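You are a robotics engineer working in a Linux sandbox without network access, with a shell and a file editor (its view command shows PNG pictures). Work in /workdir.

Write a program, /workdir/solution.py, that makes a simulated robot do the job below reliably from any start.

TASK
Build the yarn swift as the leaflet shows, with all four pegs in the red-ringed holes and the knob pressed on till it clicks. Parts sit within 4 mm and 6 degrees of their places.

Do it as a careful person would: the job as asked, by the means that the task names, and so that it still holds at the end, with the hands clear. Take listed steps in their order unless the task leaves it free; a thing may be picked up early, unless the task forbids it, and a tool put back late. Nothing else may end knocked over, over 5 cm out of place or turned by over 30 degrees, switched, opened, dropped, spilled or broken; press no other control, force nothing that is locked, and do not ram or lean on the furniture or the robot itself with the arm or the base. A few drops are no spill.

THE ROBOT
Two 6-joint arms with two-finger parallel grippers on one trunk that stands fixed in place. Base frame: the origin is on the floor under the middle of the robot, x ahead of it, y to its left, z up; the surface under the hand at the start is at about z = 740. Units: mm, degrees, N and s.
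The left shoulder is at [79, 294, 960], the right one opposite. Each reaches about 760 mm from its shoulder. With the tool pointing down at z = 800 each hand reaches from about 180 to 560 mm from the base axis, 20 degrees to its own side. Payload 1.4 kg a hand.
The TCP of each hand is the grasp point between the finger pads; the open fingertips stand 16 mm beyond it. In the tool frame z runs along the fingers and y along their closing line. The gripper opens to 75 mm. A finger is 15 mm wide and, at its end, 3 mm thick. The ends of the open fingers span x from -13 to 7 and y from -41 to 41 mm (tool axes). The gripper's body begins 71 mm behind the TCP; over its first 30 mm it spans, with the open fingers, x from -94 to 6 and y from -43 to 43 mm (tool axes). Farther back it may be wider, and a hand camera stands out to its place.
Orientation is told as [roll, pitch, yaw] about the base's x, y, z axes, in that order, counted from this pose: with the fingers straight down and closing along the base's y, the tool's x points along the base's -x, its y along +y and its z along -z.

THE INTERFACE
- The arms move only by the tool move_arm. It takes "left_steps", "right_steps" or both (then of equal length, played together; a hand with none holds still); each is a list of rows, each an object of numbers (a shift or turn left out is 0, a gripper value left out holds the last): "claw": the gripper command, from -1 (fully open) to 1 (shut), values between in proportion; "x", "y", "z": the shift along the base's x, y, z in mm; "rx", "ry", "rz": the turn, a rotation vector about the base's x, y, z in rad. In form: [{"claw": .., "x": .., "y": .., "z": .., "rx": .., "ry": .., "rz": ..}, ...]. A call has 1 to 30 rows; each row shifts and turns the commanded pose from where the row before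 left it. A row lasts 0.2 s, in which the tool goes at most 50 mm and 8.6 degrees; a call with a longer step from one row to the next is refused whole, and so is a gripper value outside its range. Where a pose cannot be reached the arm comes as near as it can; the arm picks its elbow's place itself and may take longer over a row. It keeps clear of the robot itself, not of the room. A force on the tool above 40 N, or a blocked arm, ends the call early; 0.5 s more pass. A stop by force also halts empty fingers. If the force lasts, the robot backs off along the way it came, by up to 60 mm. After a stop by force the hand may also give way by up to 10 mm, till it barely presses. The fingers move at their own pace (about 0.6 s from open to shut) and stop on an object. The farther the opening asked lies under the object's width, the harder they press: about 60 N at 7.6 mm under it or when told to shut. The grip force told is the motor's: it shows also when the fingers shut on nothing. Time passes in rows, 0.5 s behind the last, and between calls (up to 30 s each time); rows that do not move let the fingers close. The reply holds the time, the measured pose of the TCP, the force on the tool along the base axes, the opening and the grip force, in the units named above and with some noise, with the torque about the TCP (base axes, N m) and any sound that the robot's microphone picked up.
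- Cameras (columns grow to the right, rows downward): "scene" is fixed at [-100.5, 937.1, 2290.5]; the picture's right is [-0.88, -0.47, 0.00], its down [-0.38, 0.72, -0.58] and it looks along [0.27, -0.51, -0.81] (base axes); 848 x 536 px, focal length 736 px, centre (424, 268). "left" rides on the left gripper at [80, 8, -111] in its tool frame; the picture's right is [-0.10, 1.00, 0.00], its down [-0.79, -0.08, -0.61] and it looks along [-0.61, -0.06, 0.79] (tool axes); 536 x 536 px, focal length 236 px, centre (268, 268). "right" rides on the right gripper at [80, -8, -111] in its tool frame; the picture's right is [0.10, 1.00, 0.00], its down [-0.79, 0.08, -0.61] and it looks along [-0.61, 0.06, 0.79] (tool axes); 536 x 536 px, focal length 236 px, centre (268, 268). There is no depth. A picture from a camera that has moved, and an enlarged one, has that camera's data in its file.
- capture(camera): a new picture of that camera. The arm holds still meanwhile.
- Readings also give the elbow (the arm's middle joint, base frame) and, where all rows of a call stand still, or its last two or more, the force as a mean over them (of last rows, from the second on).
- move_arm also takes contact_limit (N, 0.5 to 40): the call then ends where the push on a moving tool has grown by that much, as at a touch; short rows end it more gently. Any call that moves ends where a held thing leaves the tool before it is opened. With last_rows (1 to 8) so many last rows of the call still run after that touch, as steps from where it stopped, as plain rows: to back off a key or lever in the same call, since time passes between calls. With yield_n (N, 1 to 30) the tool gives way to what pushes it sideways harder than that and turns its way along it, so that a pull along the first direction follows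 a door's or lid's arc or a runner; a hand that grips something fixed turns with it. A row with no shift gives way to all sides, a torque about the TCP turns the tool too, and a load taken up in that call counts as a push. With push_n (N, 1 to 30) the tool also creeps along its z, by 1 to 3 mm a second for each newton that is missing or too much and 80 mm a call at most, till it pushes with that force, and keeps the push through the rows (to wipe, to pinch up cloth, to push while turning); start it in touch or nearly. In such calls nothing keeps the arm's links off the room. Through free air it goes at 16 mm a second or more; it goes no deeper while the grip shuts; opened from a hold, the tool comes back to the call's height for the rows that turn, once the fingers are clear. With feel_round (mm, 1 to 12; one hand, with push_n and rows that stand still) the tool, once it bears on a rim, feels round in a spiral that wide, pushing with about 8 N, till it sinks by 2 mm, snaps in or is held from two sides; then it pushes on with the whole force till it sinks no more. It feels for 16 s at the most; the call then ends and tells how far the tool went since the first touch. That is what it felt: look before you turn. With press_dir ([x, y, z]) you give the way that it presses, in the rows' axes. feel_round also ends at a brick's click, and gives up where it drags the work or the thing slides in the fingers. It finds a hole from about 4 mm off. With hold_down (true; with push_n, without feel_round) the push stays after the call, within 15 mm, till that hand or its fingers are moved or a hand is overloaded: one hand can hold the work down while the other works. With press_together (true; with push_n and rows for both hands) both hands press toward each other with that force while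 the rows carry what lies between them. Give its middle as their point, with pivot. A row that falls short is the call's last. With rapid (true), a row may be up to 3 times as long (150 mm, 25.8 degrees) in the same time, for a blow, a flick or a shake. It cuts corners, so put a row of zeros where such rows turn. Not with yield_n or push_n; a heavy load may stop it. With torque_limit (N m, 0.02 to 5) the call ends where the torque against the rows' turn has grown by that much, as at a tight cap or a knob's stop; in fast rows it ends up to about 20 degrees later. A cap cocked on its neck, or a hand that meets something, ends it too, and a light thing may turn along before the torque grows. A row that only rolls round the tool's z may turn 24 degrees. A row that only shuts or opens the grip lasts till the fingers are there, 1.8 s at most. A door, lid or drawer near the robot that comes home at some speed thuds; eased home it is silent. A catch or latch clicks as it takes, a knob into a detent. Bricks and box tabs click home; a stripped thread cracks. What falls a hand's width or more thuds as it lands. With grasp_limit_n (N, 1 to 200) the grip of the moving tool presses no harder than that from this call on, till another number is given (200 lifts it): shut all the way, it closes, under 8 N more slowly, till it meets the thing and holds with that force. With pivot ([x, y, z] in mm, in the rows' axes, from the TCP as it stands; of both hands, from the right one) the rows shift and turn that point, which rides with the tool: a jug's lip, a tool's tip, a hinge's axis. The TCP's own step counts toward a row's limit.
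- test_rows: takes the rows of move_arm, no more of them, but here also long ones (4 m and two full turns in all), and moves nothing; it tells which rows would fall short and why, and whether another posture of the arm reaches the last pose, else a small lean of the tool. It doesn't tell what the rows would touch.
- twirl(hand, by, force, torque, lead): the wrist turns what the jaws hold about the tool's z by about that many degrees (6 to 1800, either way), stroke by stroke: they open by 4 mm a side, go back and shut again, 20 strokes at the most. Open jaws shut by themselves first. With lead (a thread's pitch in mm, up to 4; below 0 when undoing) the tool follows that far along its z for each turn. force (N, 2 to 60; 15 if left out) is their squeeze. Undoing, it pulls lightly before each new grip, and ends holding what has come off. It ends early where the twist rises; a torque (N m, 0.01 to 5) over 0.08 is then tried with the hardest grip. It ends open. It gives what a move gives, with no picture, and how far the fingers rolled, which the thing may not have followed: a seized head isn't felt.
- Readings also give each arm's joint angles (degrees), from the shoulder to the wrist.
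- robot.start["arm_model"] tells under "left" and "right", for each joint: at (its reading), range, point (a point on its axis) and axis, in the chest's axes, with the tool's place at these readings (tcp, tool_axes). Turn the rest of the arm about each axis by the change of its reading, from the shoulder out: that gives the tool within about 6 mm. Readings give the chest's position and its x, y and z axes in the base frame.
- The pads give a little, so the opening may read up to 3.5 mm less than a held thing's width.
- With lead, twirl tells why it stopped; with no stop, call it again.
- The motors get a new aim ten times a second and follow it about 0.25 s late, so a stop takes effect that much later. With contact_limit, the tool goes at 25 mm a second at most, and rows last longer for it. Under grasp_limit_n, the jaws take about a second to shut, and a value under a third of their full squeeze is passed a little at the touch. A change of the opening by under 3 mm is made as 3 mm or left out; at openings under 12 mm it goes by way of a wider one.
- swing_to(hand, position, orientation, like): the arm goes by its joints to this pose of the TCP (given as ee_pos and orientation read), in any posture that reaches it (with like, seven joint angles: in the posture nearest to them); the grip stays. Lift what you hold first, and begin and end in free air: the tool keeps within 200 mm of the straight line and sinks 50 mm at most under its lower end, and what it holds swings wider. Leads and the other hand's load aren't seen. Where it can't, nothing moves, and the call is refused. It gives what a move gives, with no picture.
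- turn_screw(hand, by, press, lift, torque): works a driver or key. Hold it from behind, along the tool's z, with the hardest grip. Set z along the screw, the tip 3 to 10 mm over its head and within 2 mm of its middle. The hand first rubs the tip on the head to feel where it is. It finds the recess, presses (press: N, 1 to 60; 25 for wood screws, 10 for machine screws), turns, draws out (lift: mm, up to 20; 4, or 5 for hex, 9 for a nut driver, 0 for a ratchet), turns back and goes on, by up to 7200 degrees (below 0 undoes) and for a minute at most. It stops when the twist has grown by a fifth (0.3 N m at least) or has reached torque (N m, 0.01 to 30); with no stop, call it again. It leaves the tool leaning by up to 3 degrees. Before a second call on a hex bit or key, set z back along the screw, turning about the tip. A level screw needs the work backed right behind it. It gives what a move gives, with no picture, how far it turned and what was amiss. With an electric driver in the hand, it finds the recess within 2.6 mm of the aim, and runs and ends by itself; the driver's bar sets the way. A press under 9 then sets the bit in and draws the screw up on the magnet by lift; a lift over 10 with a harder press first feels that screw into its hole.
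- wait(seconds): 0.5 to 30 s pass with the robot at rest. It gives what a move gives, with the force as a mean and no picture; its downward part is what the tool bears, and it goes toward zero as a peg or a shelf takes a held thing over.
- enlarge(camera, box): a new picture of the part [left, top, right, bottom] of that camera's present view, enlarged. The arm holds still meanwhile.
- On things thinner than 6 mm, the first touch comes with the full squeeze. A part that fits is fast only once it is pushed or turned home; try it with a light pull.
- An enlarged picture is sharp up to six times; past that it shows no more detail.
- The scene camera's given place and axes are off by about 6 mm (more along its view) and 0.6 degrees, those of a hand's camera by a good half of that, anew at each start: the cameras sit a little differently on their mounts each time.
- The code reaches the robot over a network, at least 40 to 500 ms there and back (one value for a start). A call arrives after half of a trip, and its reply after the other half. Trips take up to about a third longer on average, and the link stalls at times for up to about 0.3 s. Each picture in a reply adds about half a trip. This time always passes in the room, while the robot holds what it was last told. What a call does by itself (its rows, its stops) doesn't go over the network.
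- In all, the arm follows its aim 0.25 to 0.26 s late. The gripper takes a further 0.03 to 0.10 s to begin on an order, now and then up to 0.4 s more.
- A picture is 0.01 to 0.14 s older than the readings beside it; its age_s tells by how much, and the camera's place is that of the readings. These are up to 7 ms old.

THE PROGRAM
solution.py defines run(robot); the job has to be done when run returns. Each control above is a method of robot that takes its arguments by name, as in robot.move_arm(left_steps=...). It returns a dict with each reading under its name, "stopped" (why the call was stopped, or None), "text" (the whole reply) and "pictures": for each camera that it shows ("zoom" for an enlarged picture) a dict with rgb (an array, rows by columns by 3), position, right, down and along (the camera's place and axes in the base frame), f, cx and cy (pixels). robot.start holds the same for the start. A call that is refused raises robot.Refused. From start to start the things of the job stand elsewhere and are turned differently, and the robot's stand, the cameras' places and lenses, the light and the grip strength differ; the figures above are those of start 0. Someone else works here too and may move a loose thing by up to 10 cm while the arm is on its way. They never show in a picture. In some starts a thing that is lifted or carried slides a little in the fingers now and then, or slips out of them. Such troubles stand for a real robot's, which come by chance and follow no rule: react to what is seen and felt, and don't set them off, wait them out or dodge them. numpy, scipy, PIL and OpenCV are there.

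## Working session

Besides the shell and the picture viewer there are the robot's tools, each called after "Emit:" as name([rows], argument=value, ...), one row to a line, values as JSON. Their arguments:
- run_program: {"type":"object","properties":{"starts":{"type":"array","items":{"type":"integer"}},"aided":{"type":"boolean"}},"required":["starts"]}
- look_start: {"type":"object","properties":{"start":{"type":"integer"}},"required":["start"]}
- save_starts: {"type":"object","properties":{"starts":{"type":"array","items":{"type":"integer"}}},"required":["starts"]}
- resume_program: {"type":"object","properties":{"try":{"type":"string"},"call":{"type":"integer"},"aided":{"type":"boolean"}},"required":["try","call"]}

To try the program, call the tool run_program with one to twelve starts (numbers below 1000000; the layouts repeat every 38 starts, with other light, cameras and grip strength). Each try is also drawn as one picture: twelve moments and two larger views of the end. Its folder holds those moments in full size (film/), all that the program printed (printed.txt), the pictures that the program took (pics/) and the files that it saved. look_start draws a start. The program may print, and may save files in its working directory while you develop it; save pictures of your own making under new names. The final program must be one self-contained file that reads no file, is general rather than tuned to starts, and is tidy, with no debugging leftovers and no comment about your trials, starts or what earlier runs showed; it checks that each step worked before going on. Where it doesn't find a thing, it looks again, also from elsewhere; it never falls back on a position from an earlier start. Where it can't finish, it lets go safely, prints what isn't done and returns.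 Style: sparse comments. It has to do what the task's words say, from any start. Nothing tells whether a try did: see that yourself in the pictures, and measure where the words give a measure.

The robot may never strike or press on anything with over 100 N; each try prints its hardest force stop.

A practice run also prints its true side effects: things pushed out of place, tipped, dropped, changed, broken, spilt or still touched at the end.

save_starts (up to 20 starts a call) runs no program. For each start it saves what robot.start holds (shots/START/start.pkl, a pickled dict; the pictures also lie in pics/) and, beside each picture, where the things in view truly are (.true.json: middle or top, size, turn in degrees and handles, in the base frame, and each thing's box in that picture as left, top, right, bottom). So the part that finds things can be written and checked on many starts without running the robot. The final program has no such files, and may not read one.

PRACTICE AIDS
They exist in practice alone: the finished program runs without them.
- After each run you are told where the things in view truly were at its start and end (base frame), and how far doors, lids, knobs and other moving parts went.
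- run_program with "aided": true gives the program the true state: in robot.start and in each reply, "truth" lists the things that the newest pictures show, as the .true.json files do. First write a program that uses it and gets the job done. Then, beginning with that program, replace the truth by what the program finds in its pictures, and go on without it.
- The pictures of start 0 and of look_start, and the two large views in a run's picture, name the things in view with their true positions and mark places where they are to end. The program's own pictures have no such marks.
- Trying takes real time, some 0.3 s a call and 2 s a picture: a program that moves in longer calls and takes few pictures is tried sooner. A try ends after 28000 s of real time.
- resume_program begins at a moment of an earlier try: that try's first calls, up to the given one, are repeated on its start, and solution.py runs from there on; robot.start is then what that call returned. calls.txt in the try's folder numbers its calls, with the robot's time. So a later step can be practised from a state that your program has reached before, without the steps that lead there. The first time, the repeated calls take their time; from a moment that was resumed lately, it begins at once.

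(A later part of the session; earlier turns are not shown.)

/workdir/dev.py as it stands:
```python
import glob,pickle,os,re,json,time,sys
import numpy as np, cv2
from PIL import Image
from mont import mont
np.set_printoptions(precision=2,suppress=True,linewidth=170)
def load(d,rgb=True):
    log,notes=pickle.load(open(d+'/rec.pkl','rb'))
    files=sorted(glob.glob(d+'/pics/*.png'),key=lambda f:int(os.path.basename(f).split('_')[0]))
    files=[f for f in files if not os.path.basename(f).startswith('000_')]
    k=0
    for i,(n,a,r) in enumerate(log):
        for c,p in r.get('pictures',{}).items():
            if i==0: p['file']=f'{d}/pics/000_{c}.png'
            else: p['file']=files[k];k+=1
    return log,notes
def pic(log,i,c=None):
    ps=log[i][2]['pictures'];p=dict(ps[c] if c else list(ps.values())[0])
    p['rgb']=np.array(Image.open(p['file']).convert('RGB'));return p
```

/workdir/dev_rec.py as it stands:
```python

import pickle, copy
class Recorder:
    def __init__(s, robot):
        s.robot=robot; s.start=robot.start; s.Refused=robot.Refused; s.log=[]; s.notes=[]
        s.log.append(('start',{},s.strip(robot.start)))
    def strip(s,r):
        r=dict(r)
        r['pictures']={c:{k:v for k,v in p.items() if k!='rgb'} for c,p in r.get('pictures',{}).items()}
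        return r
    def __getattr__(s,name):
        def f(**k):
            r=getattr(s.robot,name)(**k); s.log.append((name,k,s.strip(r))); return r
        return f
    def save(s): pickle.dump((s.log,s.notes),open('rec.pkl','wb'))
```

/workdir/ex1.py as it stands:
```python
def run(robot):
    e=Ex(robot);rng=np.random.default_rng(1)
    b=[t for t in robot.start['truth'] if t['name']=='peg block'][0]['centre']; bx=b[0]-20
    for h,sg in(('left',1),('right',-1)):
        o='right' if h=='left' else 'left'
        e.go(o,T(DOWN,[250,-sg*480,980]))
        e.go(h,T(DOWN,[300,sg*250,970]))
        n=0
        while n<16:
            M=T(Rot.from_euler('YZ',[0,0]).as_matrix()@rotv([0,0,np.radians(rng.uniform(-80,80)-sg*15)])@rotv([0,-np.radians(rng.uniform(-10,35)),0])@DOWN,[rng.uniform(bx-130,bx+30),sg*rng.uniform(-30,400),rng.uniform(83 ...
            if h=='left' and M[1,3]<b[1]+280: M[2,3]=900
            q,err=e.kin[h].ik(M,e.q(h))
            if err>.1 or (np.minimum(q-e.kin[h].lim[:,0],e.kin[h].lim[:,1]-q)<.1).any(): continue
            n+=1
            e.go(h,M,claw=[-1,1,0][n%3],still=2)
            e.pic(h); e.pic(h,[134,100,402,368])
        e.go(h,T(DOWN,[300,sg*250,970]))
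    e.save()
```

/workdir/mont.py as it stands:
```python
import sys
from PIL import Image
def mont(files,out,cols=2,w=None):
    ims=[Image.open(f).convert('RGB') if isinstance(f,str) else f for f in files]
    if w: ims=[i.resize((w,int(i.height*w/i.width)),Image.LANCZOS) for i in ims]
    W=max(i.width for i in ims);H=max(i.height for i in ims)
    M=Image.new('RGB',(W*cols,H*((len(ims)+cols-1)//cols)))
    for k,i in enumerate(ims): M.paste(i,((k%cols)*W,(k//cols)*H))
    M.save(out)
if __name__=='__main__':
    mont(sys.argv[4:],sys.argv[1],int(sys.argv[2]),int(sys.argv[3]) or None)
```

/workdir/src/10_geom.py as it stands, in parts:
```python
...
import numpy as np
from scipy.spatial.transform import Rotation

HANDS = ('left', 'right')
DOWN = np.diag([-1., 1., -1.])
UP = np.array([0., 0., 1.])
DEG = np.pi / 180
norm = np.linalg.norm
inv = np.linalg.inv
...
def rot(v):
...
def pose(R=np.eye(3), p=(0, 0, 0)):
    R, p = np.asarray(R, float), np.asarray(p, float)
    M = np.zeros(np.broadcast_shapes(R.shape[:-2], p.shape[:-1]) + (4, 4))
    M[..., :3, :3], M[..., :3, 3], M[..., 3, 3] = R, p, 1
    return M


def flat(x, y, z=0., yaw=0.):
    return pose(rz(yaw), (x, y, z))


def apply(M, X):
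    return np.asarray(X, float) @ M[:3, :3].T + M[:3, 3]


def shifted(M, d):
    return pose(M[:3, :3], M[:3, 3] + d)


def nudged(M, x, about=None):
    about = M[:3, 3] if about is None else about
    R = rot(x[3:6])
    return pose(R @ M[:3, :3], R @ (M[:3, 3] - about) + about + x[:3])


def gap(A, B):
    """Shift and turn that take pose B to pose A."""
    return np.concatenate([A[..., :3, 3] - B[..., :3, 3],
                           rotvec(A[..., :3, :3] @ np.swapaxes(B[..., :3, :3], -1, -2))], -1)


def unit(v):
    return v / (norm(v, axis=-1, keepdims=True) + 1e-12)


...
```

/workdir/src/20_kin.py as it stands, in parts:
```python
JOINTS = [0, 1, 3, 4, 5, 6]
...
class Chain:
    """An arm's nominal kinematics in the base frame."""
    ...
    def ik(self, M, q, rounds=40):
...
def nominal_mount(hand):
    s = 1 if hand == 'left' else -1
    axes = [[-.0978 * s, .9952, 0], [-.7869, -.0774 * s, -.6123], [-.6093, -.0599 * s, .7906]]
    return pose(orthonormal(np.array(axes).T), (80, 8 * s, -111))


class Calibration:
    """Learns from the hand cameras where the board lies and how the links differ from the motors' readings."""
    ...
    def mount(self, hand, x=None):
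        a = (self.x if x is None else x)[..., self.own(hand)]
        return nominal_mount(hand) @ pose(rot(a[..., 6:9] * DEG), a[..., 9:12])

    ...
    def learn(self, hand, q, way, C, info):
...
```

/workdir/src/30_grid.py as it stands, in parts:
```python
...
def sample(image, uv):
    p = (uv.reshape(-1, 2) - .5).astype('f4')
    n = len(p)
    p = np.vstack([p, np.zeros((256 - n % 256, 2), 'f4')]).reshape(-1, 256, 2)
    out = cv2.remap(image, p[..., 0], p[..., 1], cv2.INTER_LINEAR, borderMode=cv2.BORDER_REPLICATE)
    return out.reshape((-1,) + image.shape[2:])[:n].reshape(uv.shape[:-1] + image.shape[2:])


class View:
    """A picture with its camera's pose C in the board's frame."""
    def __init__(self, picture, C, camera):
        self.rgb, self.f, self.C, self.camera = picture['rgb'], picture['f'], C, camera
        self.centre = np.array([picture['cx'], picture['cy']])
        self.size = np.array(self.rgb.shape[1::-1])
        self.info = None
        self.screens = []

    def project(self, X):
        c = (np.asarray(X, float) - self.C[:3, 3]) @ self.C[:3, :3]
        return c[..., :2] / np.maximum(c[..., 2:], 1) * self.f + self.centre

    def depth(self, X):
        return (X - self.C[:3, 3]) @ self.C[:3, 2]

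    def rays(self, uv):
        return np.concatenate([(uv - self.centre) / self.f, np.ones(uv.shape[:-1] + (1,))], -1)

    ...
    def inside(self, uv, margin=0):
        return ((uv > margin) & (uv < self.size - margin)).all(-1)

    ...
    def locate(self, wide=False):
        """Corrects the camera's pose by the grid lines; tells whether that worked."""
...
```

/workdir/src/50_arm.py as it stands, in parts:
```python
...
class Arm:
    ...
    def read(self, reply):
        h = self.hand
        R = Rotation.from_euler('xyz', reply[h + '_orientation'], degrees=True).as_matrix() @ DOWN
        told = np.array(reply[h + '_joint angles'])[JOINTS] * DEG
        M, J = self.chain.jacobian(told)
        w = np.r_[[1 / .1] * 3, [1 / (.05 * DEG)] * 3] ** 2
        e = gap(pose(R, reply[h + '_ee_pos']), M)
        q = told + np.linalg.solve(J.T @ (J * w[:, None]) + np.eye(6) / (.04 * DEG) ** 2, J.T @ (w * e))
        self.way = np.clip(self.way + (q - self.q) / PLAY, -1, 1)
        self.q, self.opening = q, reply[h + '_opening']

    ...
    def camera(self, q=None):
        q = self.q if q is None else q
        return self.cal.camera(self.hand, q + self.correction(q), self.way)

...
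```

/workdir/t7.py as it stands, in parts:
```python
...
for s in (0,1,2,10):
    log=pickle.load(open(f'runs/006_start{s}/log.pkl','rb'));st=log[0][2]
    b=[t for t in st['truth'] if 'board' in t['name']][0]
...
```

View /workdir/pics/b.png

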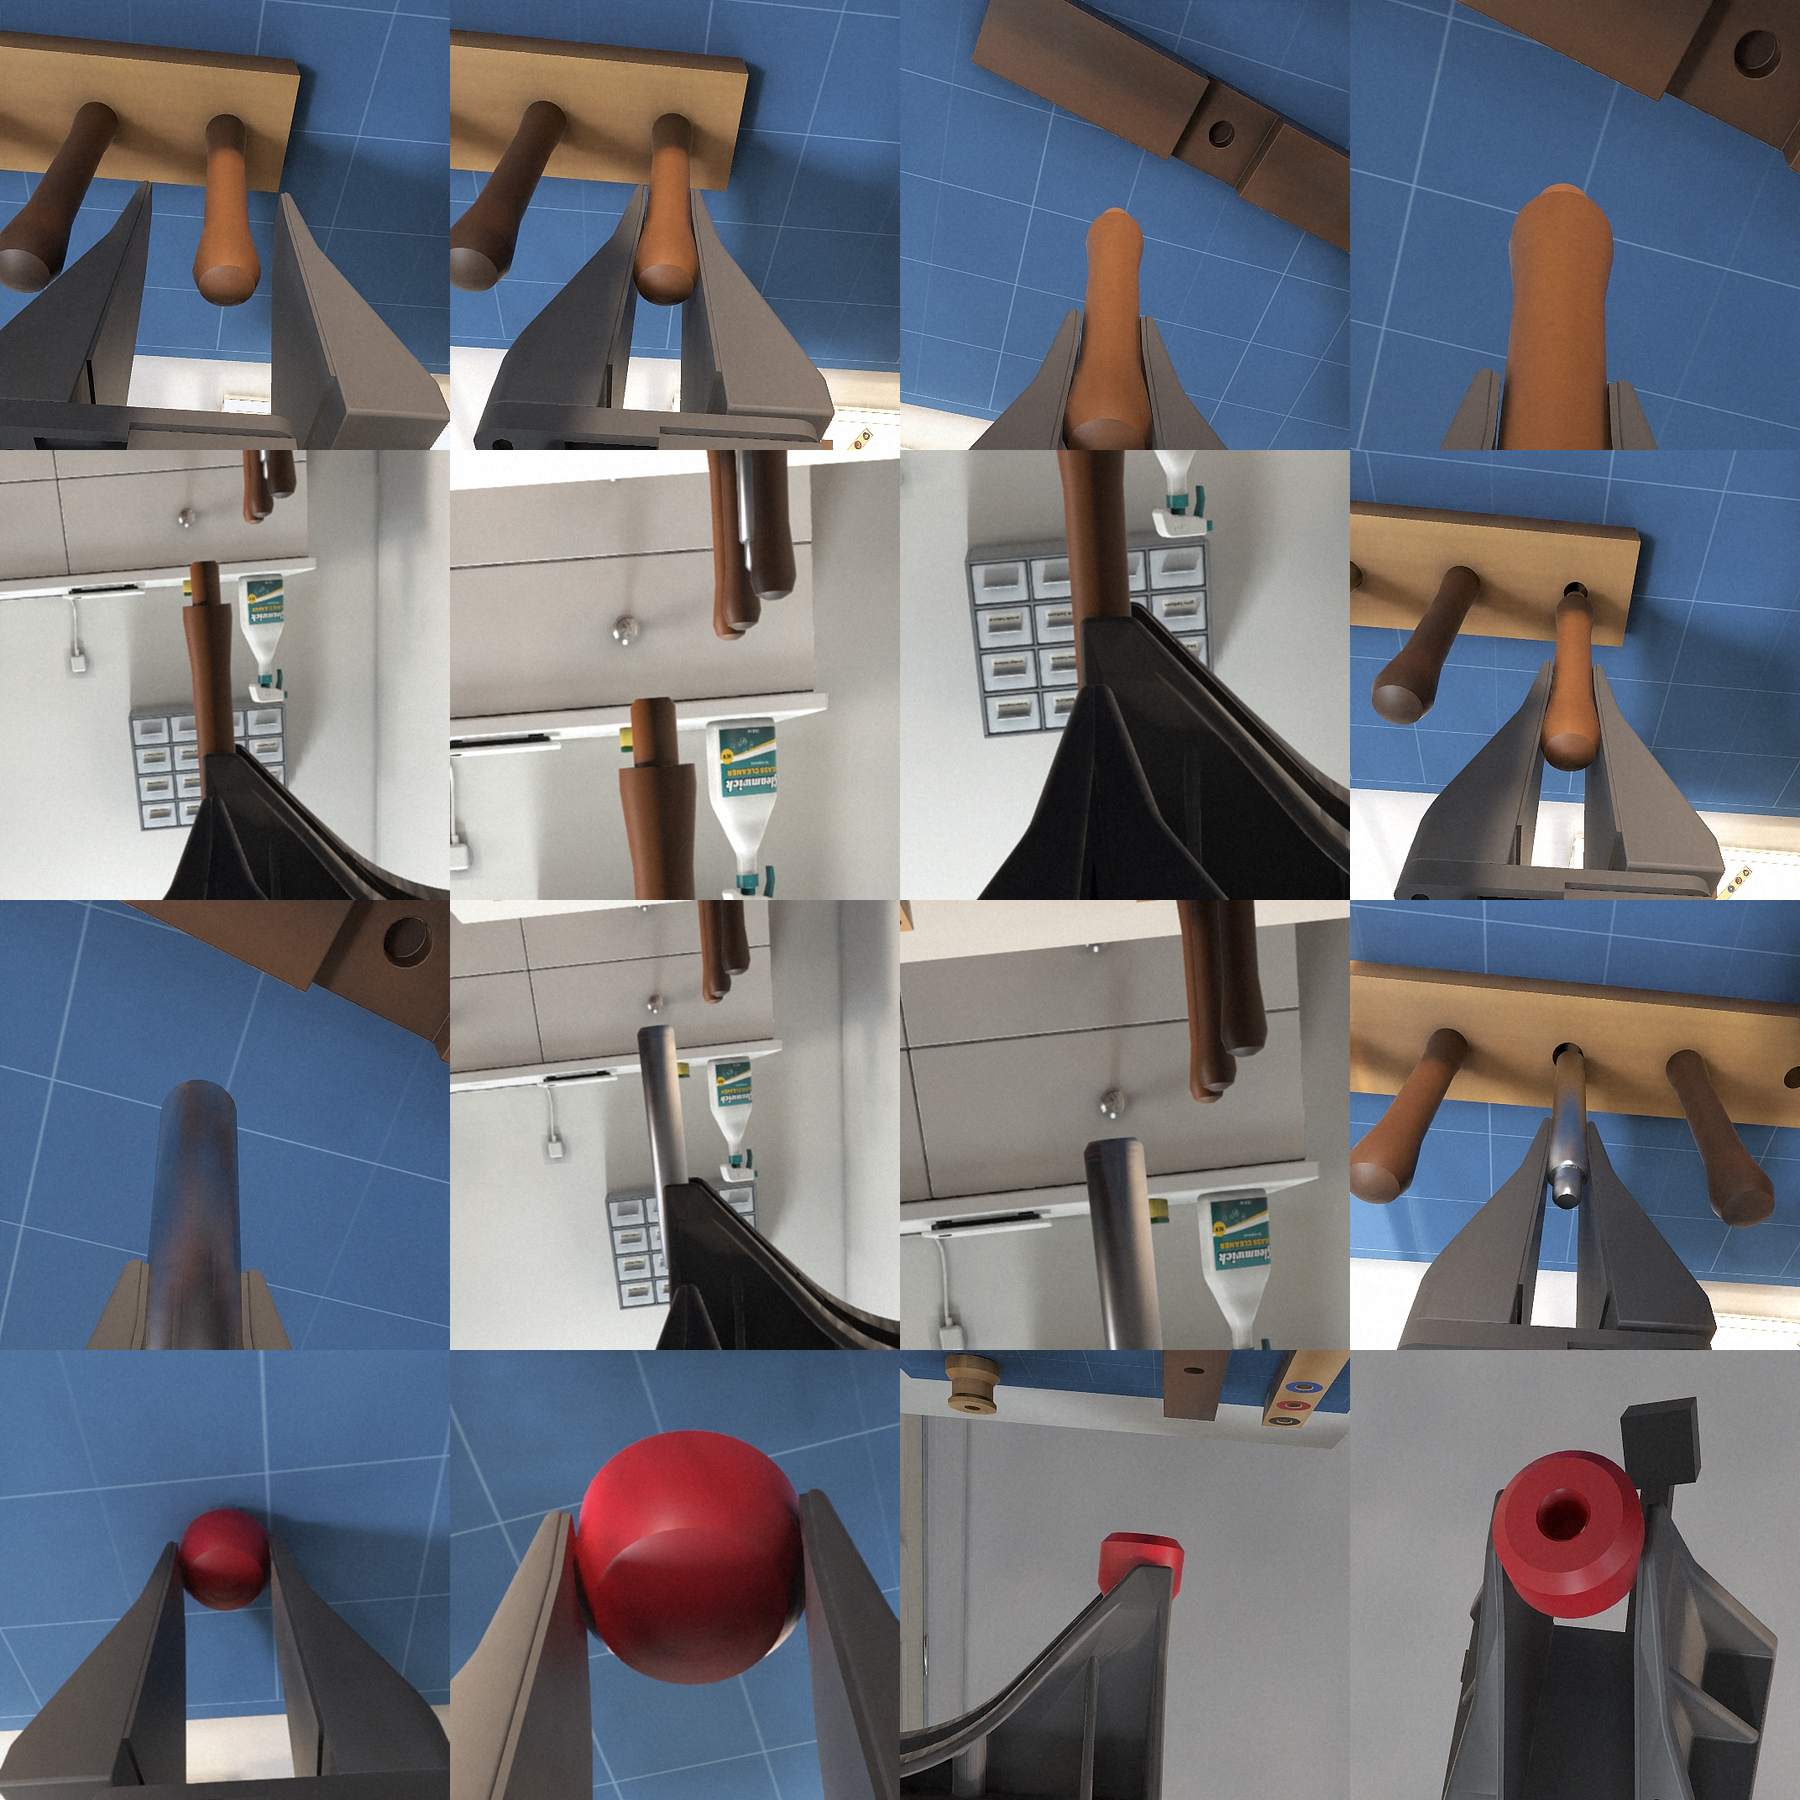

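```bash
cd /workdir
cat >> dev.py <<'E'
def src(pat='src/*.py'):
    return ''.join(open(f).read() for f in sorted(glob.glob(pat)))
E
cat > t8.py <<'E'
from dev import *
exec(src())
log,notes=load('runs/009_start10')
N={i:(t,C,a) for t,i,C,a in notes}
def crop(i,x0,y0,w,h,s,step=20):
    im=cv2.resize(pic(log,i)['rgb'][y0:y0+h,x0:x0+w],None,fx=s,fy=s,interpolation=cv2.INTER_CUBIC)
    for x in range(-(-x0//step)*step,x0+w,step): cv2.line(im,(int((x-x0)*s),0),(int((x-x0)*s),8),(255,255,0));cv2.putText(im,str(x),(int((x-x0)*s)-10,20),0,.35,(255,255,0))
    for y in range(-(-y0//step)*step,y0+h,step): cv2.line(im,(0,int((y-y0)*s)),(8,int((y-y0)*s)),(255,255,0));cv2.putText(im,str(y),(10,int((y-y0)*s)+4),0,.35,(255,255,0))
    return Image.fromarray(im)
if __name__=='__main__':
    mont([crop(20,0,150,536,386,1.6),crop(24,0,150,536,386,1.6),crop(56,150,280,200,140,4.3,10),crop(90,160,260,200,140,4.3,10)],'pics/b.png',2)
    for i in(20,24,56,90): p=pic(log,i);print(i,p['f'],p['cx'],p['cy'])
E
python3 t8.py
```

```text
20 665.4 268.0 290.6
24 665.4 268.0 290.6
56 1404.7 256.1 935.0
90 1404.7 315.6 988.6
```

View /workdir/pics/b.png

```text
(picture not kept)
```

```bash
cd /workdir; ls src; cat > t9.py <<'E'
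from t8 import *
# back-project outline points onto the plane through the held part's axis, facing the camera
def plane(i,uv,hand):
    t,C,a=N[i];v=View(pic(log,i),C,'x');M=a[hand][0];P=M[:3,3]
    n=P-C[:3,3];n[2]=0;n=unit(n);w=v.rays(np.array(uv,float))@C[:3,:3].T
    X=C[:3,3]+w*((P-C[:3,3])@n/(w@n))[:,None]
    return np.c_[(X-P)@np.cross(UP,n),X[:,2]-P[2]]
print(plane(56,[[220,297],[261,294.3],[215,307],[268,303],[219.7,378],[272,374.5],[201,380.3],[291.2,373.5],[201.5,400],[293.5,395]],'right'))
print(plane(90,[[224.5,288.5],[281,282.3],[219.2,300],[289.6,292],[230,398],[299.7,398]],'right'))
# finger outline triangulated from two openings
def tri(uv75,uv50,s):
    v=View(pic(log,20),nominal_mount('left')@pose(p=(0,0,0)),'x');v.C=shifted(v.C,[0,0,6.4])
    a,b=[v.rays(np.array(u,float))@v.C[:3,:3].T for u in(uv75,uv50)]
    t=np.linalg.lstsq(np.c_[a,-b],np.array([0,s*12.5,0]),rcond=None)[0];return v.C[:3,3]+a*t[0]-[0,s*37.5,0]
for n,a,b,s in(('tipL',(91,212),(149,207),-1),('backL',(103,252),(158.5,246),-1),('outL',(80,212),(138,207),-1),('tipR',(451,181),(389.5,187),1),('outR',(463,179),(401,184.5),1),('kneeR',(526,251),(455,258),1)): print(n,tri(a,b,s))
def rect(i,c,z,w,h,s):
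    p=pic(log,i);v=View(p,N[i][1],'x')
    x,y=np.meshgrid(np.arange(-w,w,1/s),np.arange(-h,h,1/s));return sample(p['rgb'],v.project(np.stack([c[0]-y,c[1]-x,0*x+z],-1)))
E
python3 t9.py
```

```text
10_geom.py
20_kin.py
30_grid.py
50_arm.py
[[ -4.09 -77.43]
 [  2.96 -77.34]
 [ -5.08 -75.92]
 [  4.07 -75.9 ]
 [ -5.2  -64.54]
 [  3.98 -64.45]
 [ -8.5  -64.4 ]
 [  7.34 -64.37]
 [ -8.69 -61.18]
 [  7.52 -60.83]]
[[ -7.27 -66.41]
 [  2.17 -66.4 ]
 [ -8.37 -64.78]
 [  3.43 -64.83]
 [ -8.42 -49.66]
 [  3.42 -48.48]]
tipL [10.77  0.96 17.24]
backL [ 0.59  1.01 17.03]
outL [11.07 -1.32 17.11]
tipR [11.12  1.3  16.61]
outR [11.64  3.56 16.09]
kneeR [ 8.94  9.62 -6.72]
```

```bash
cd /workdir
cat > src/40_shapes.py <<'E'


def box(low, high):
    """A convex solid as rows (normal, offset) with normal . x <= offset inside."""
    return np.c_[np.r_[np.eye(3), -np.eye(3)], np.r_[high, np.negative(low)]]


def hull(points):
    return np.unique(np.round(ConvexHull(points).equations, 4), axis=0) * [1, 1, 1, -1]


def placed(solid, M):
    n = solid[:, :3] @ M[:3, :3].T
    return np.c_[n, solid[:, 3] + n @ M[:3, 3]]


def circle(n):
    a = (np.arange(n) + .5) * 2 * np.pi / n
    return np.c_[np.cos(a), np.sin(a), np.zeros(n)]


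def hidden(X, eye, solids, grow):
    out = np.zeros(len(X), bool)
    for solid in solids:
        room = solid[:, 3] + grow - solid[:, :3] @ eye
        rate = (X - eye) @ solid[:, :3].T
        t = room / np.where(np.abs(rate) < 1e-9, 1e-9, rate)
        out |= np.where(rate < 0, t, 0).max(1) < np.where(rate < 0, 1, np.minimum(t, 1)).min(1)
    return out


class Shape:
    """Edges to be seen and convex solids, in a frame at the middle of the underside."""

    def __init__(self, colour, lines=(), circles=(), profile=(), solids=()):
        self.colour, self.lines, self.circles = colour, np.array(lines, float), list(circles)
        self.profile, self.solids = np.array(profile, float), list(solids)
        for (r0, z0, _), (r1, z1, _) in zip(self.profile[:-1], self.profile[1:]):
            if z1 > z0:
                self.solids.append(hull(np.r_[circle(20) * r0 + UP * z0, circle(20) * r1 + UP * z1]))
        if len(self.profile):
            r, z = self.profile[:, :2].max(0)
            self.size = np.array([2 * r, 2 * r, z])
        else:
            self.size = np.ptp(self.lines.reshape(-1, 3), axis=0)
        self.round = len(self.profile) > 0

    def contour(self, eye, step):
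        """Points on the edges and on the outline seen from eye, with their directions and edge numbers."""
        pieces = []

        def line(a, b):
            n = max(1, int(norm(b - a) / step))
            pieces.append((a + (b - a) * (np.arange(n)[:, None] + .5) / n, np.tile(unit(b - a), (n, 1))))

        for a, b in self.lines:
            line(a, b)
        for x, z, r in self.circles:
            e = circle(max(10, int(2 * np.pi * r / step)))
            pieces.append((e * r + [x, 0, z], np.cross(UP, e)))
        slopes = unit(np.diff(self.profile[:, :2], axis=0)[:, ::-1] * [1, -1]) if self.round else ()
        for i in range(1, len(slopes)):
            r, z, crease = self.profile[i]
            e = circle(max(10, int(2 * np.pi * r / step)))
            X = e * r + UP * z
            below, above = [((e * nr + UP * nz) * (eye - X)).sum(1) > 0 for nr, nz in slopes[i - 1:i + 1]]
            shown = (below != above) | (below & (crease > 0))
            pieces.append((X[shown], np.cross(UP, e)[shown]))
        for (nr, nz), (r0, z0, _), (r1, z1, _) in zip(slopes, self.profile[:-1], self.profile[1:]):
            c = (nr * r0 - nz * (eye[2] - z0)) / (nr * norm(eye[:2]) + 1e-9)
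            for s in (1, -1):
                if abs(c) < 1 and z1 > z0:
                    a = np.arctan2(eye[1], eye[0]) + s * np.arccos(c)
                    e = np.array([np.cos(a), np.sin(a), 0])
                    line(e * r0 + UP * z0, e * r1 + UP * z1)
                else:
                    pieces.append((np.zeros((0, 3)), np.zeros((0, 3))))
        X, D = [np.concatenate(p) for p in zip(*pieces)]
        number = np.concatenate([np.full(len(p[0]), i) for i, p in enumerate(pieces)])
        seen = ~hidden(X, eye, self.solids, -.12)
        return X[seen], D[seen], number[seen]


def bar(colour, length, width, height, notch=0., up=True, circles=()):
    a, b, n, h = length / 2, width / 2, notch / 2, height
    side = [(-a, 0), (a, 0), (a, h)] + [(n, h), (n, h / 2), (-n, h / 2), (-n, h)] * (notch > 0) + [(-a, h)]
    side = [(x, z if up else h - z) for x, z in side]
    lines = [((x, -b, z), (x, b, z)) for x, z in side]
    lines += [((x, y, z), (u, y, w)) for y in (-b, b) for (x, z), (u, w) in zip(side, side[1:] + side[:1])]
    solids = [box((-a, -b, 0), (-n, b, h)), box((n, -b, 0), (a, b, h)),
              box((-a, -b, 0 if up else h / 2), (a, b, h / 2 if up else h))]
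    return Shape(colour, lines, circles, solids=solids)


def turned(colour, profile, bore=0.):
    top = profile[-1][1]
    return Shape(colour, circles=[(0, top, bore / 2)] * (bore > 0), profile=[(0, 0, 0)] + profile + [(0, top, 0)])


RED_HOLE = 155.
RINGS = [(s * x, 18, r) for s in (1, -1) for x in (110, RED_HOLE, 200) for r in (13, 6.5, 5.2)]
PEGS = ('peg 1', 'peg 2', 'peg 3', 'peg 4')
SHAPES = {
    'lower foot': bar('dark', 240, 40, 24, 41, True, [(0, 12, 6.5)]),
    'upper foot': bar('dark', 240, 40, 24, 41, False, [(0, 24, 6.5)]),
    'lower arm': bar('light', 440, 32, 18, 33, True, [(0, 9, 6.5)] + RINGS),
    'upper arm': bar('light', 440, 32, 18, 33, False, [(0, 18, 6.5)] + RINGS),
    'block': bar('light', 250, 50, 20),
    'riser': turned('light', [(21, 0, 1), (21, 8, 1), (16, 13, 1), (16, 23, 1), (19, 26, 1), (19, 30, 1)], 13),
    'ring': turned('brass', [(17.5, 0, 1), (17.5, 8, 1)], 13),
    'knob': turned('red', [(11, 0, 0), (14, 3, 0), (14, 15, 0), (10, 22, 1)]),
    'spindle': turned('steel', [(4.8, 0, 0), (6, 1.5, 0), (6, 77, 0), (5.4, 78, 1), (4, 78, 0), (4, 87.5, 0), (3, 89, 1)]),
    'peg': turned('dark', [(3.5, 0, 0), (4.6, 1.5, 0), (4.6, 13, 0), (8, 13, 0), (8.1, 16, 0), (7, 30, 0), (7, 80, 0),
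                           (9, 96, 0), (7, 102, 1), (1, 104, 0)]),
}
SHAPES.update({name: SHAPES['peg'] for name in PEGS})


def edge_candidates(view, uv, normal, reach):
    """Offsets and strengths of the three clearest edges along each normal."""
    if view.tones is None:
        view.tones = cv2.GaussianBlur(np.log(view.rgb.astype('f4') + 20), (0, 0), .7)
    offsets = np.arange(-reach - 2, reach + 3)
    along = normal[:, ::-1] * [-1, 1]
    points = uv[:, None] + offsets[:, None] * normal[:, None]
    tones = np.mean([sample(view.tones, points + k * along[:, None]) for k in (-1.5, 0, 1.5)], 0)
    slope = (tones[:, 2:] - tones[:, :-2]) / 2
    mean = slope.mean(-1, keepdims=True)
    g = np.sqrt(mean[..., 0] ** 2 + 3 * ((slope - mean) ** 2).mean(-1))
    a, b, c = g[:, :-2], g[:, 1:-1], g[:, 2:]
    peak = np.where((b > a) & (b >= c), b, 0)
    where = offsets[2:-2] + np.clip((a - c) / np.minimum(2 * (a - 2 * b + c), -1e-6), -.5, .5)
    best = np.argsort(-peak, 1)[:, :3]
    return np.take_along_axis(where, best, 1), np.take_along_axis(peak, best, 1)


class Fit:
    def __init__(self, M, info, support, count, marks):
        self.M, self.info, self.support, self.count, self.marks = M, info, support, count, marks


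def fit(shape, M, spread, views, others=(), reach=4.):
    """The pose near M at which the shape's edges match the views. spread: mm and degrees, or an information matrix."""
    prior = np.diag((np.array(spread) * ([1] * 3 + [DEG] * 3)) ** -2.) if np.ndim(spread) == 1 else spread
    first, H, marks = M, prior, []
    for width in (reach, max(reach / 2.5, .8), .5):
        marks = []
        for view in views:
            eye = view.C[:3, 3]
            per_mm = view.f / max(60, np.sort(view.depth(apply(M, shape.size * [[.3, 0, 1], [0, 0, .5], [-.3, 0, 1]])))[0])
            X, D, number = shape.contour(apply(inv(M), eye), max(4 / per_mm, shape.size.max() / 250))
            P = apply(M, X)
            uv = view.project(P)
            run = view.project(P + D @ M[:3, :3].T) - uv
            ok = view.inside(uv, 4) & (view.depth(P) > 40) & (norm(run, axis=1) > .25 * view.f / view.depth(P))
            ok[ok] = ~(hidden(P[ok], eye, others, -.2) | hidden(P[ok], eye, view.screens, .8))
            if ok.sum() < 4:
                continue
            normal = unit(run[ok])[:, ::-1] * [1, -1]
            soft = max(width * per_mm, 2.5)
            where, strength = edge_candidates(view, uv[ok], normal, int(1.3 * soft + 1))
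            marks.append(dict(view=view, X=X[ok], uv=uv[ok], normal=normal, where=where, number=number[ok], soft=soft,
                              trust=strength ** 2 / (strength ** 2 + .03 ** 2) * (1 + np.minimum(strength, .2) * 5) / 2))
        for anneal in (.6, .45, .35, .3, .3):
            H, g = prior.copy(), prior @ gap(M, first)
            for m in marks:
                view, P = m['view'], apply(M, m['X'])
                uv, n = view.project(P), m['normal']
                r = ((uv - m['uv']) * n).sum(1)[:, None] - m['where']
                w = m['trust'] * np.exp(-r ** 2 / (2 * (anneal * m['soft']) ** 2))
                total = w.sum(1) + 1e-9
                m['miss'], m['weight'] = (w * r).sum(1) / total, total / (total + .15)
                G = np.c_[n * view.f, -((uv - view.centre) * n).sum(1)] / view.depth(P)[:, None] @ view.C[:3, :3].T
                J = np.c_[G, np.cross(P - M[:3, 3], G)]
                weight = m['weight'] / (.3 * m['soft']) ** 2 / 4
                H += J.T @ (J * weight[:, None])
                g += J.T @ (weight * m['miss'])
            M = nudged(M, -np.linalg.solve(H, g))
    count = sum(len(m['X']) for m in marks)
    return Fit(M, H, sum(m['weight'].sum() for m in marks) / max(count, 1), count, marks)

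E
sed -i 's/^from scipy.spatial.transform import Rotation/from scipy.spatial import ConvexHull\n&/' src/10_geom.py
sed -i 's/        self.info = None/        self.info = self.tones = None/' src/30_grid.py
cat >> dev.py <<'E'
def draw(f,k=0,s=2,pad=30,size=None):
    m=f.marks[k];v=m['view'];uv=v.project(m['X']@f.M[:3,:3].T+f.M[:3,3])
    lo=np.maximum(uv.min(0)-pad,0).astype(int);hi=np.minimum(uv.max(0)+pad,v.size).astype(int)
    if size: s=size/(hi-lo).max()
    im=cv2.resize(v.rgb[lo[1]:hi[1],lo[0]:hi[0]],None,fx=s,fy=s,interpolation=cv2.INTER_CUBIC)
    for p,w in zip((uv-lo)*s-.5,m['weight']): cv2.circle(im,tuple(int(x) for x in p*16),16,(0,255,0) if w>.5 else (255,0,255),-1,cv2.LINE_AA,4)
    return Image.fromarray(im)
E
cat > t10.py <<'E'
from dev import *
exec(src())
# located views + truth from the calibration runs
data=[]
for s in (0,1,2,10):
    log=pickle.load(open(f'runs/006_start{s}/log.pkl','rb'));st=log[0][2]
    b=[t for t in st['truth'] if 'board' in t['name']][0];B=flat(*b['centre'][:2],746,b['yaw']+90)
    ch={h:Chain(st,h) for h in HANDS};cal=Calibration(ch,B)
    way={h:np.zeros(6) for h in HANDS};lq={h:ch[h].zero for h in HANDS};V=[]
    for tag,h,r,cmd in log[1:]:
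        if tag!='pic': continue
        M=pose(Rotation.from_euler('xyz',r[h+'_orientation'],degrees=True).as_matrix()@DOWN,r[h+'_ee_pos'])
        q=ch[h].ik(M,np.array(r[h+'_joint angles'])[JOINTS]*DEG)[0]
        if np.abs(q-lq[h]).max()>.01: way[h]=np.sign(q-lq[h]);lq[h]=q
        v=View(r['pic'],cal.camera(h,q,way[h]),h)
        if v.locate(len(cal.views[h])<2): cal.learn(h,q,way[h],v.C,v.info);V.append((dict(rgb=v.rgb,f=v.f,cx=v.centre[0],cy=v.centre[1]),v.C,h,r[h+'_opening'],q,way[h],v.info))
    things={};k=0
    for t in st['truth']:
        n=t['name'].replace('swift ','').replace('bearing ','').replace('peg block','block')
        if n=='peg': k+=1;n=f'peg {k}'
        if n in SHAPES: things[n]=inv(B)@flat(*t['centre'][:2],t['foot_top_z'][0] if not t['tilt'] else 746,t['yaw'])
    data.append((s,V,things,{h:cal.mount(h) for h in HANDS}))
pickle.dump(data,open('views.pkl','wb'))
E
python3 t10.py; cat > t11.py <<'E'
from dev import *
exec(src())
data=pickle.load(open('views.pkl','rb'))
# finger outline on the plane given by the tip's place
P=[]
for s,V,things,mounts in data:
  for h in HANDS:
    p,C,_,o,*_=[v for v in V if v[2]==h and v[0]['f']>300 and v[3]>70][0]
    v=View(p,mounts[h],h);im=[]
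    x,y=np.meshgrid(np.arange(-14,14,1/8),np.arange(-14,14,1/8))
    for sg in(-1,1):
        a=sample(p['rgb'],v.project(np.stack([5-y,sg*o/2+x,0*x+16.5],-1))).copy();a[112,:]=a[:,112]=(0,255,0);a[64,::4]=(255,255,0);P.append(Image.fromarray(a))
    print(s,h,o,mounts[h][:3,3])
mont(P,'pics/b.png',8)
E
python3 t11.py
```

```text
0 left 74.9 [  81.54    8.59 -109.7 ]
0 right 74.9 [  82.86   -5.28 -109.83]
1 left 74.9 [  74.59    6.66 -105.18]
1 right 74.9 [  82.48   -7.2  -111.66]
2 left 75.0 [  81.65    8.57 -117.43]
2 right 75.0 [  84.37   -9.15 -113.78]
10 left 74.9 [  74.71    8.01 -106.96]
10 right 74.9 [  80.86   -5.73 -111.55]
```

View /workdir/pics/b.png

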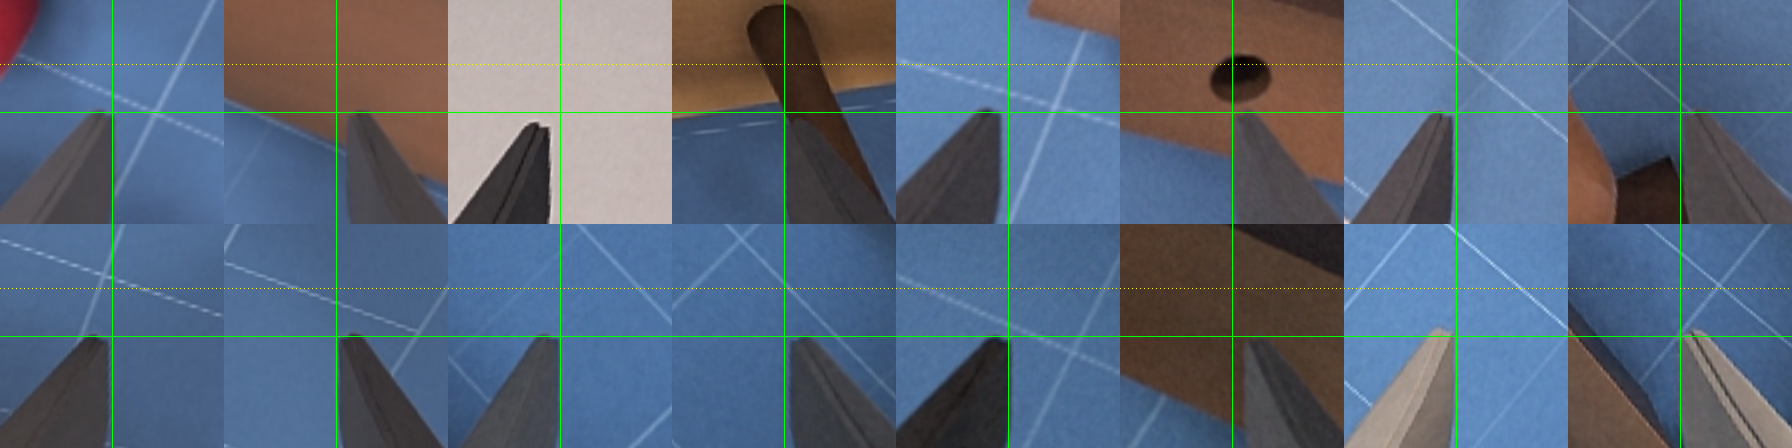

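```bash
cd /workdir; cat > t12.py <<'E'
from dev import *
exec(src())
from scipy.optimize import least_squares
data=pickle.load(open('views.pkl','rb'))
# tip front inner, tip back inner, tip front outer, knee, shoulder, back end
pts=np.array([[5,.3,16],[-5.3,.3,16],[5,2.6,16],[3.6,8.6,-8],[3,24,-42],[-30,1.5,-14.]])
pairs=[(0,1),(0,2),(2,3),(3,4),(1,5)]
def fingers(pts,o):
    L=[[pts[k]*[1,s,1]+[0,s*o/2,0] for k in ab] for s in(1,-1) for ab in pairs]
    return Shape('x',L,solids=[])
runs=[(h,mounts[h],[v for v in V if v[2]==h and v[0]['f']>300 and v[3]>30]) for s,V,t,mounts in data for h in HANDS]
cur=[m for h,m,_ in runs]
for it in range(4):
    obs=[];ims=[]
    for k,(h,m0,Vs) in enumerate(runs):
        for j,(p,C,_,o,*_) in enumerate(Vs[:8]):
            v=View(p,cur[k],h);f=fit(fingers(pts,o),np.eye(4),[1.5]*3+[.2]*3,[v],reach=3 if it<2 else 1.5);m=f.marks[0]
            if j==1: ims.append(draw(f,size=430))
            uv=v.project(apply(f.M,m['X']))-m['normal']*m['miss'][:,None];ok=m['weight']>.6
            obs.append((k,v,o,uv[ok],m['number'][ok]))
    def res(x):
        P=x[:18].reshape(6,3);r=[(P-pts0).ravel()/3];ms=[]
        for k,(h,m0,_) in enumerate(runs):
            d=x[18+6*k:24+6*k];ms.append(m0@pose(rot(d[3:]*DEG),d[:3]));r.append(d/[.6,.6,.6,.15,.15,.15])
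        for k,v,o,uv,num in obs:
            v.C=ms[k];L=v.project(np.array([[P[i]*[1,s,1]+[0,s*o/2,0] for i in ab] for s in(1,-1) for ab in pairs]))[num]
            t=unit(L[:,1]-L[:,0]);d=uv-L[:,0];r.append((d[:,0]*t[:,1]-d[:,1]*t[:,0])/1.5)
        res.ms=ms;return np.concatenate(r)
    if it==0: pts0=pts.copy()
    sol=least_squares(res,np.r_[pts.ravel(),np.zeros(48)],loss='soft_l1',f_scale=.5,max_nfev=15);res(sol.x);cur=res.ms;pts=sol.x[:18].reshape(6,3)
    print(it,np.std(sol.fun)*1.5,pts.round(1).tolist())
print(sol.x[18:].reshape(8,6))
pickle.dump(cur,open('mounts.pkl','wb'))
# screen overlay
def gripper_solids(o):
    F=np.array([[5,0,16],[-5.5,0,16],[5,2.6,16],[-5.5,2.6,16],[4,9,-8],[-26,9,-8],[4,0,-8],[-26,0,-8]])
    G=np.array([[4,9,-8],[-26,9,-8],[4,0,-8],[-26,0,-8],[5,1,-64],[5,30,-52],[5,30,-71],[-94,1,-64],[-94,30,-64],[-55,1,-36]])
    return [hull(P*[1,s,1]+[0,s*o/2,0]) for P in(F,G) for s in(1,-1)]+[box((-94,-45,-150),(8,45,-60))]
for s,V,t,mounts in data[:1]:
    for p,C,h,o,*_ in [v for v in V if v[0]['f']<300][:2]+[v for v in V if v[0]['f']<300][-3:-1]:
        v=View(p,mounts[h],h);uv=np.stack(np.meshgrid(np.arange(536),np.arange(536)),-1).reshape(-1,2)+.5
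        X=v.C[:3,3]+v.rays(uv)@v.C[:3,:3].T*500;hm=hidden(X,v.C[:3,3],gripper_solids(o),.8).reshape(536,536).astype('u1')
        im=p['rgb'].copy();im[cv2.morphologyEx(hm,cv2.MORPH_GRADIENT,np.ones((2,2)))>0]=(0,255,0);ims.append(Image.fromarray(im[106:,53:483]))
mont(ims[:4]+ims[8:],'pics/b.png',4)
E
python3 t12.py
```

```text
0 0.3995651757678793 [[4.0, 0.1, 15.3], [-5.4, -0.2, 13.8], [7.0, 1.5, 14.4], [6.3, 7.5, -12.8], [6.2, 20.0, -42.6], [-30.4, 0.7, -13.6]]
1 0.36993423193931213 [[4.6, 0.2, 15.6], [-5.8, -0.2, 13.8], [6.3, 2.2, 15.4], [6.2, 7.6, -12.6], [6.3, 20.0, -42.6], [-30.4, 0.7, -13.7]]
2 0.34928901632269327 [[4.8, 0.2, 15.7], [-6.0, -0.2, 13.7], [6.1, 2.5, 15.3], [6.2, 7.5, -12.6], [6.3, 20.0, -42.6], [-30.4, 0.7, -13.7]]
3 0.34137134891559817 [[4.9, 0.2, 15.7], [-6.1, -0.2, 13.6], [6.1, 2.5, 15.2], [6.2, 7.5, -12.5], [6.3, 20.0, -42.6], [-30.4, 0.7, -13.7]]
[[-1.15  0.14  0.4   0.01  0.12 -0.  ]
 [ 1.19 -0.83  0.3   0.03 -0.19  0.19]
 [ 0.18 -0.04  0.21 -0.01  0.09 -0.22]
 [-0.04  0.11 -0.06  0.02  0.03  0.17]
 [ 0.17 -0.24 -0.28 -0.14 -0.08  0.1 ]
 [-0.1   0.07 -0.12  0.03  0.   -0.08]
 [-1.36 -0.06  0.6   0.06  0.12  0.  ]
 [ 0.19  0.87 -1.26 -0.04  0.02 -0.13]]
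```

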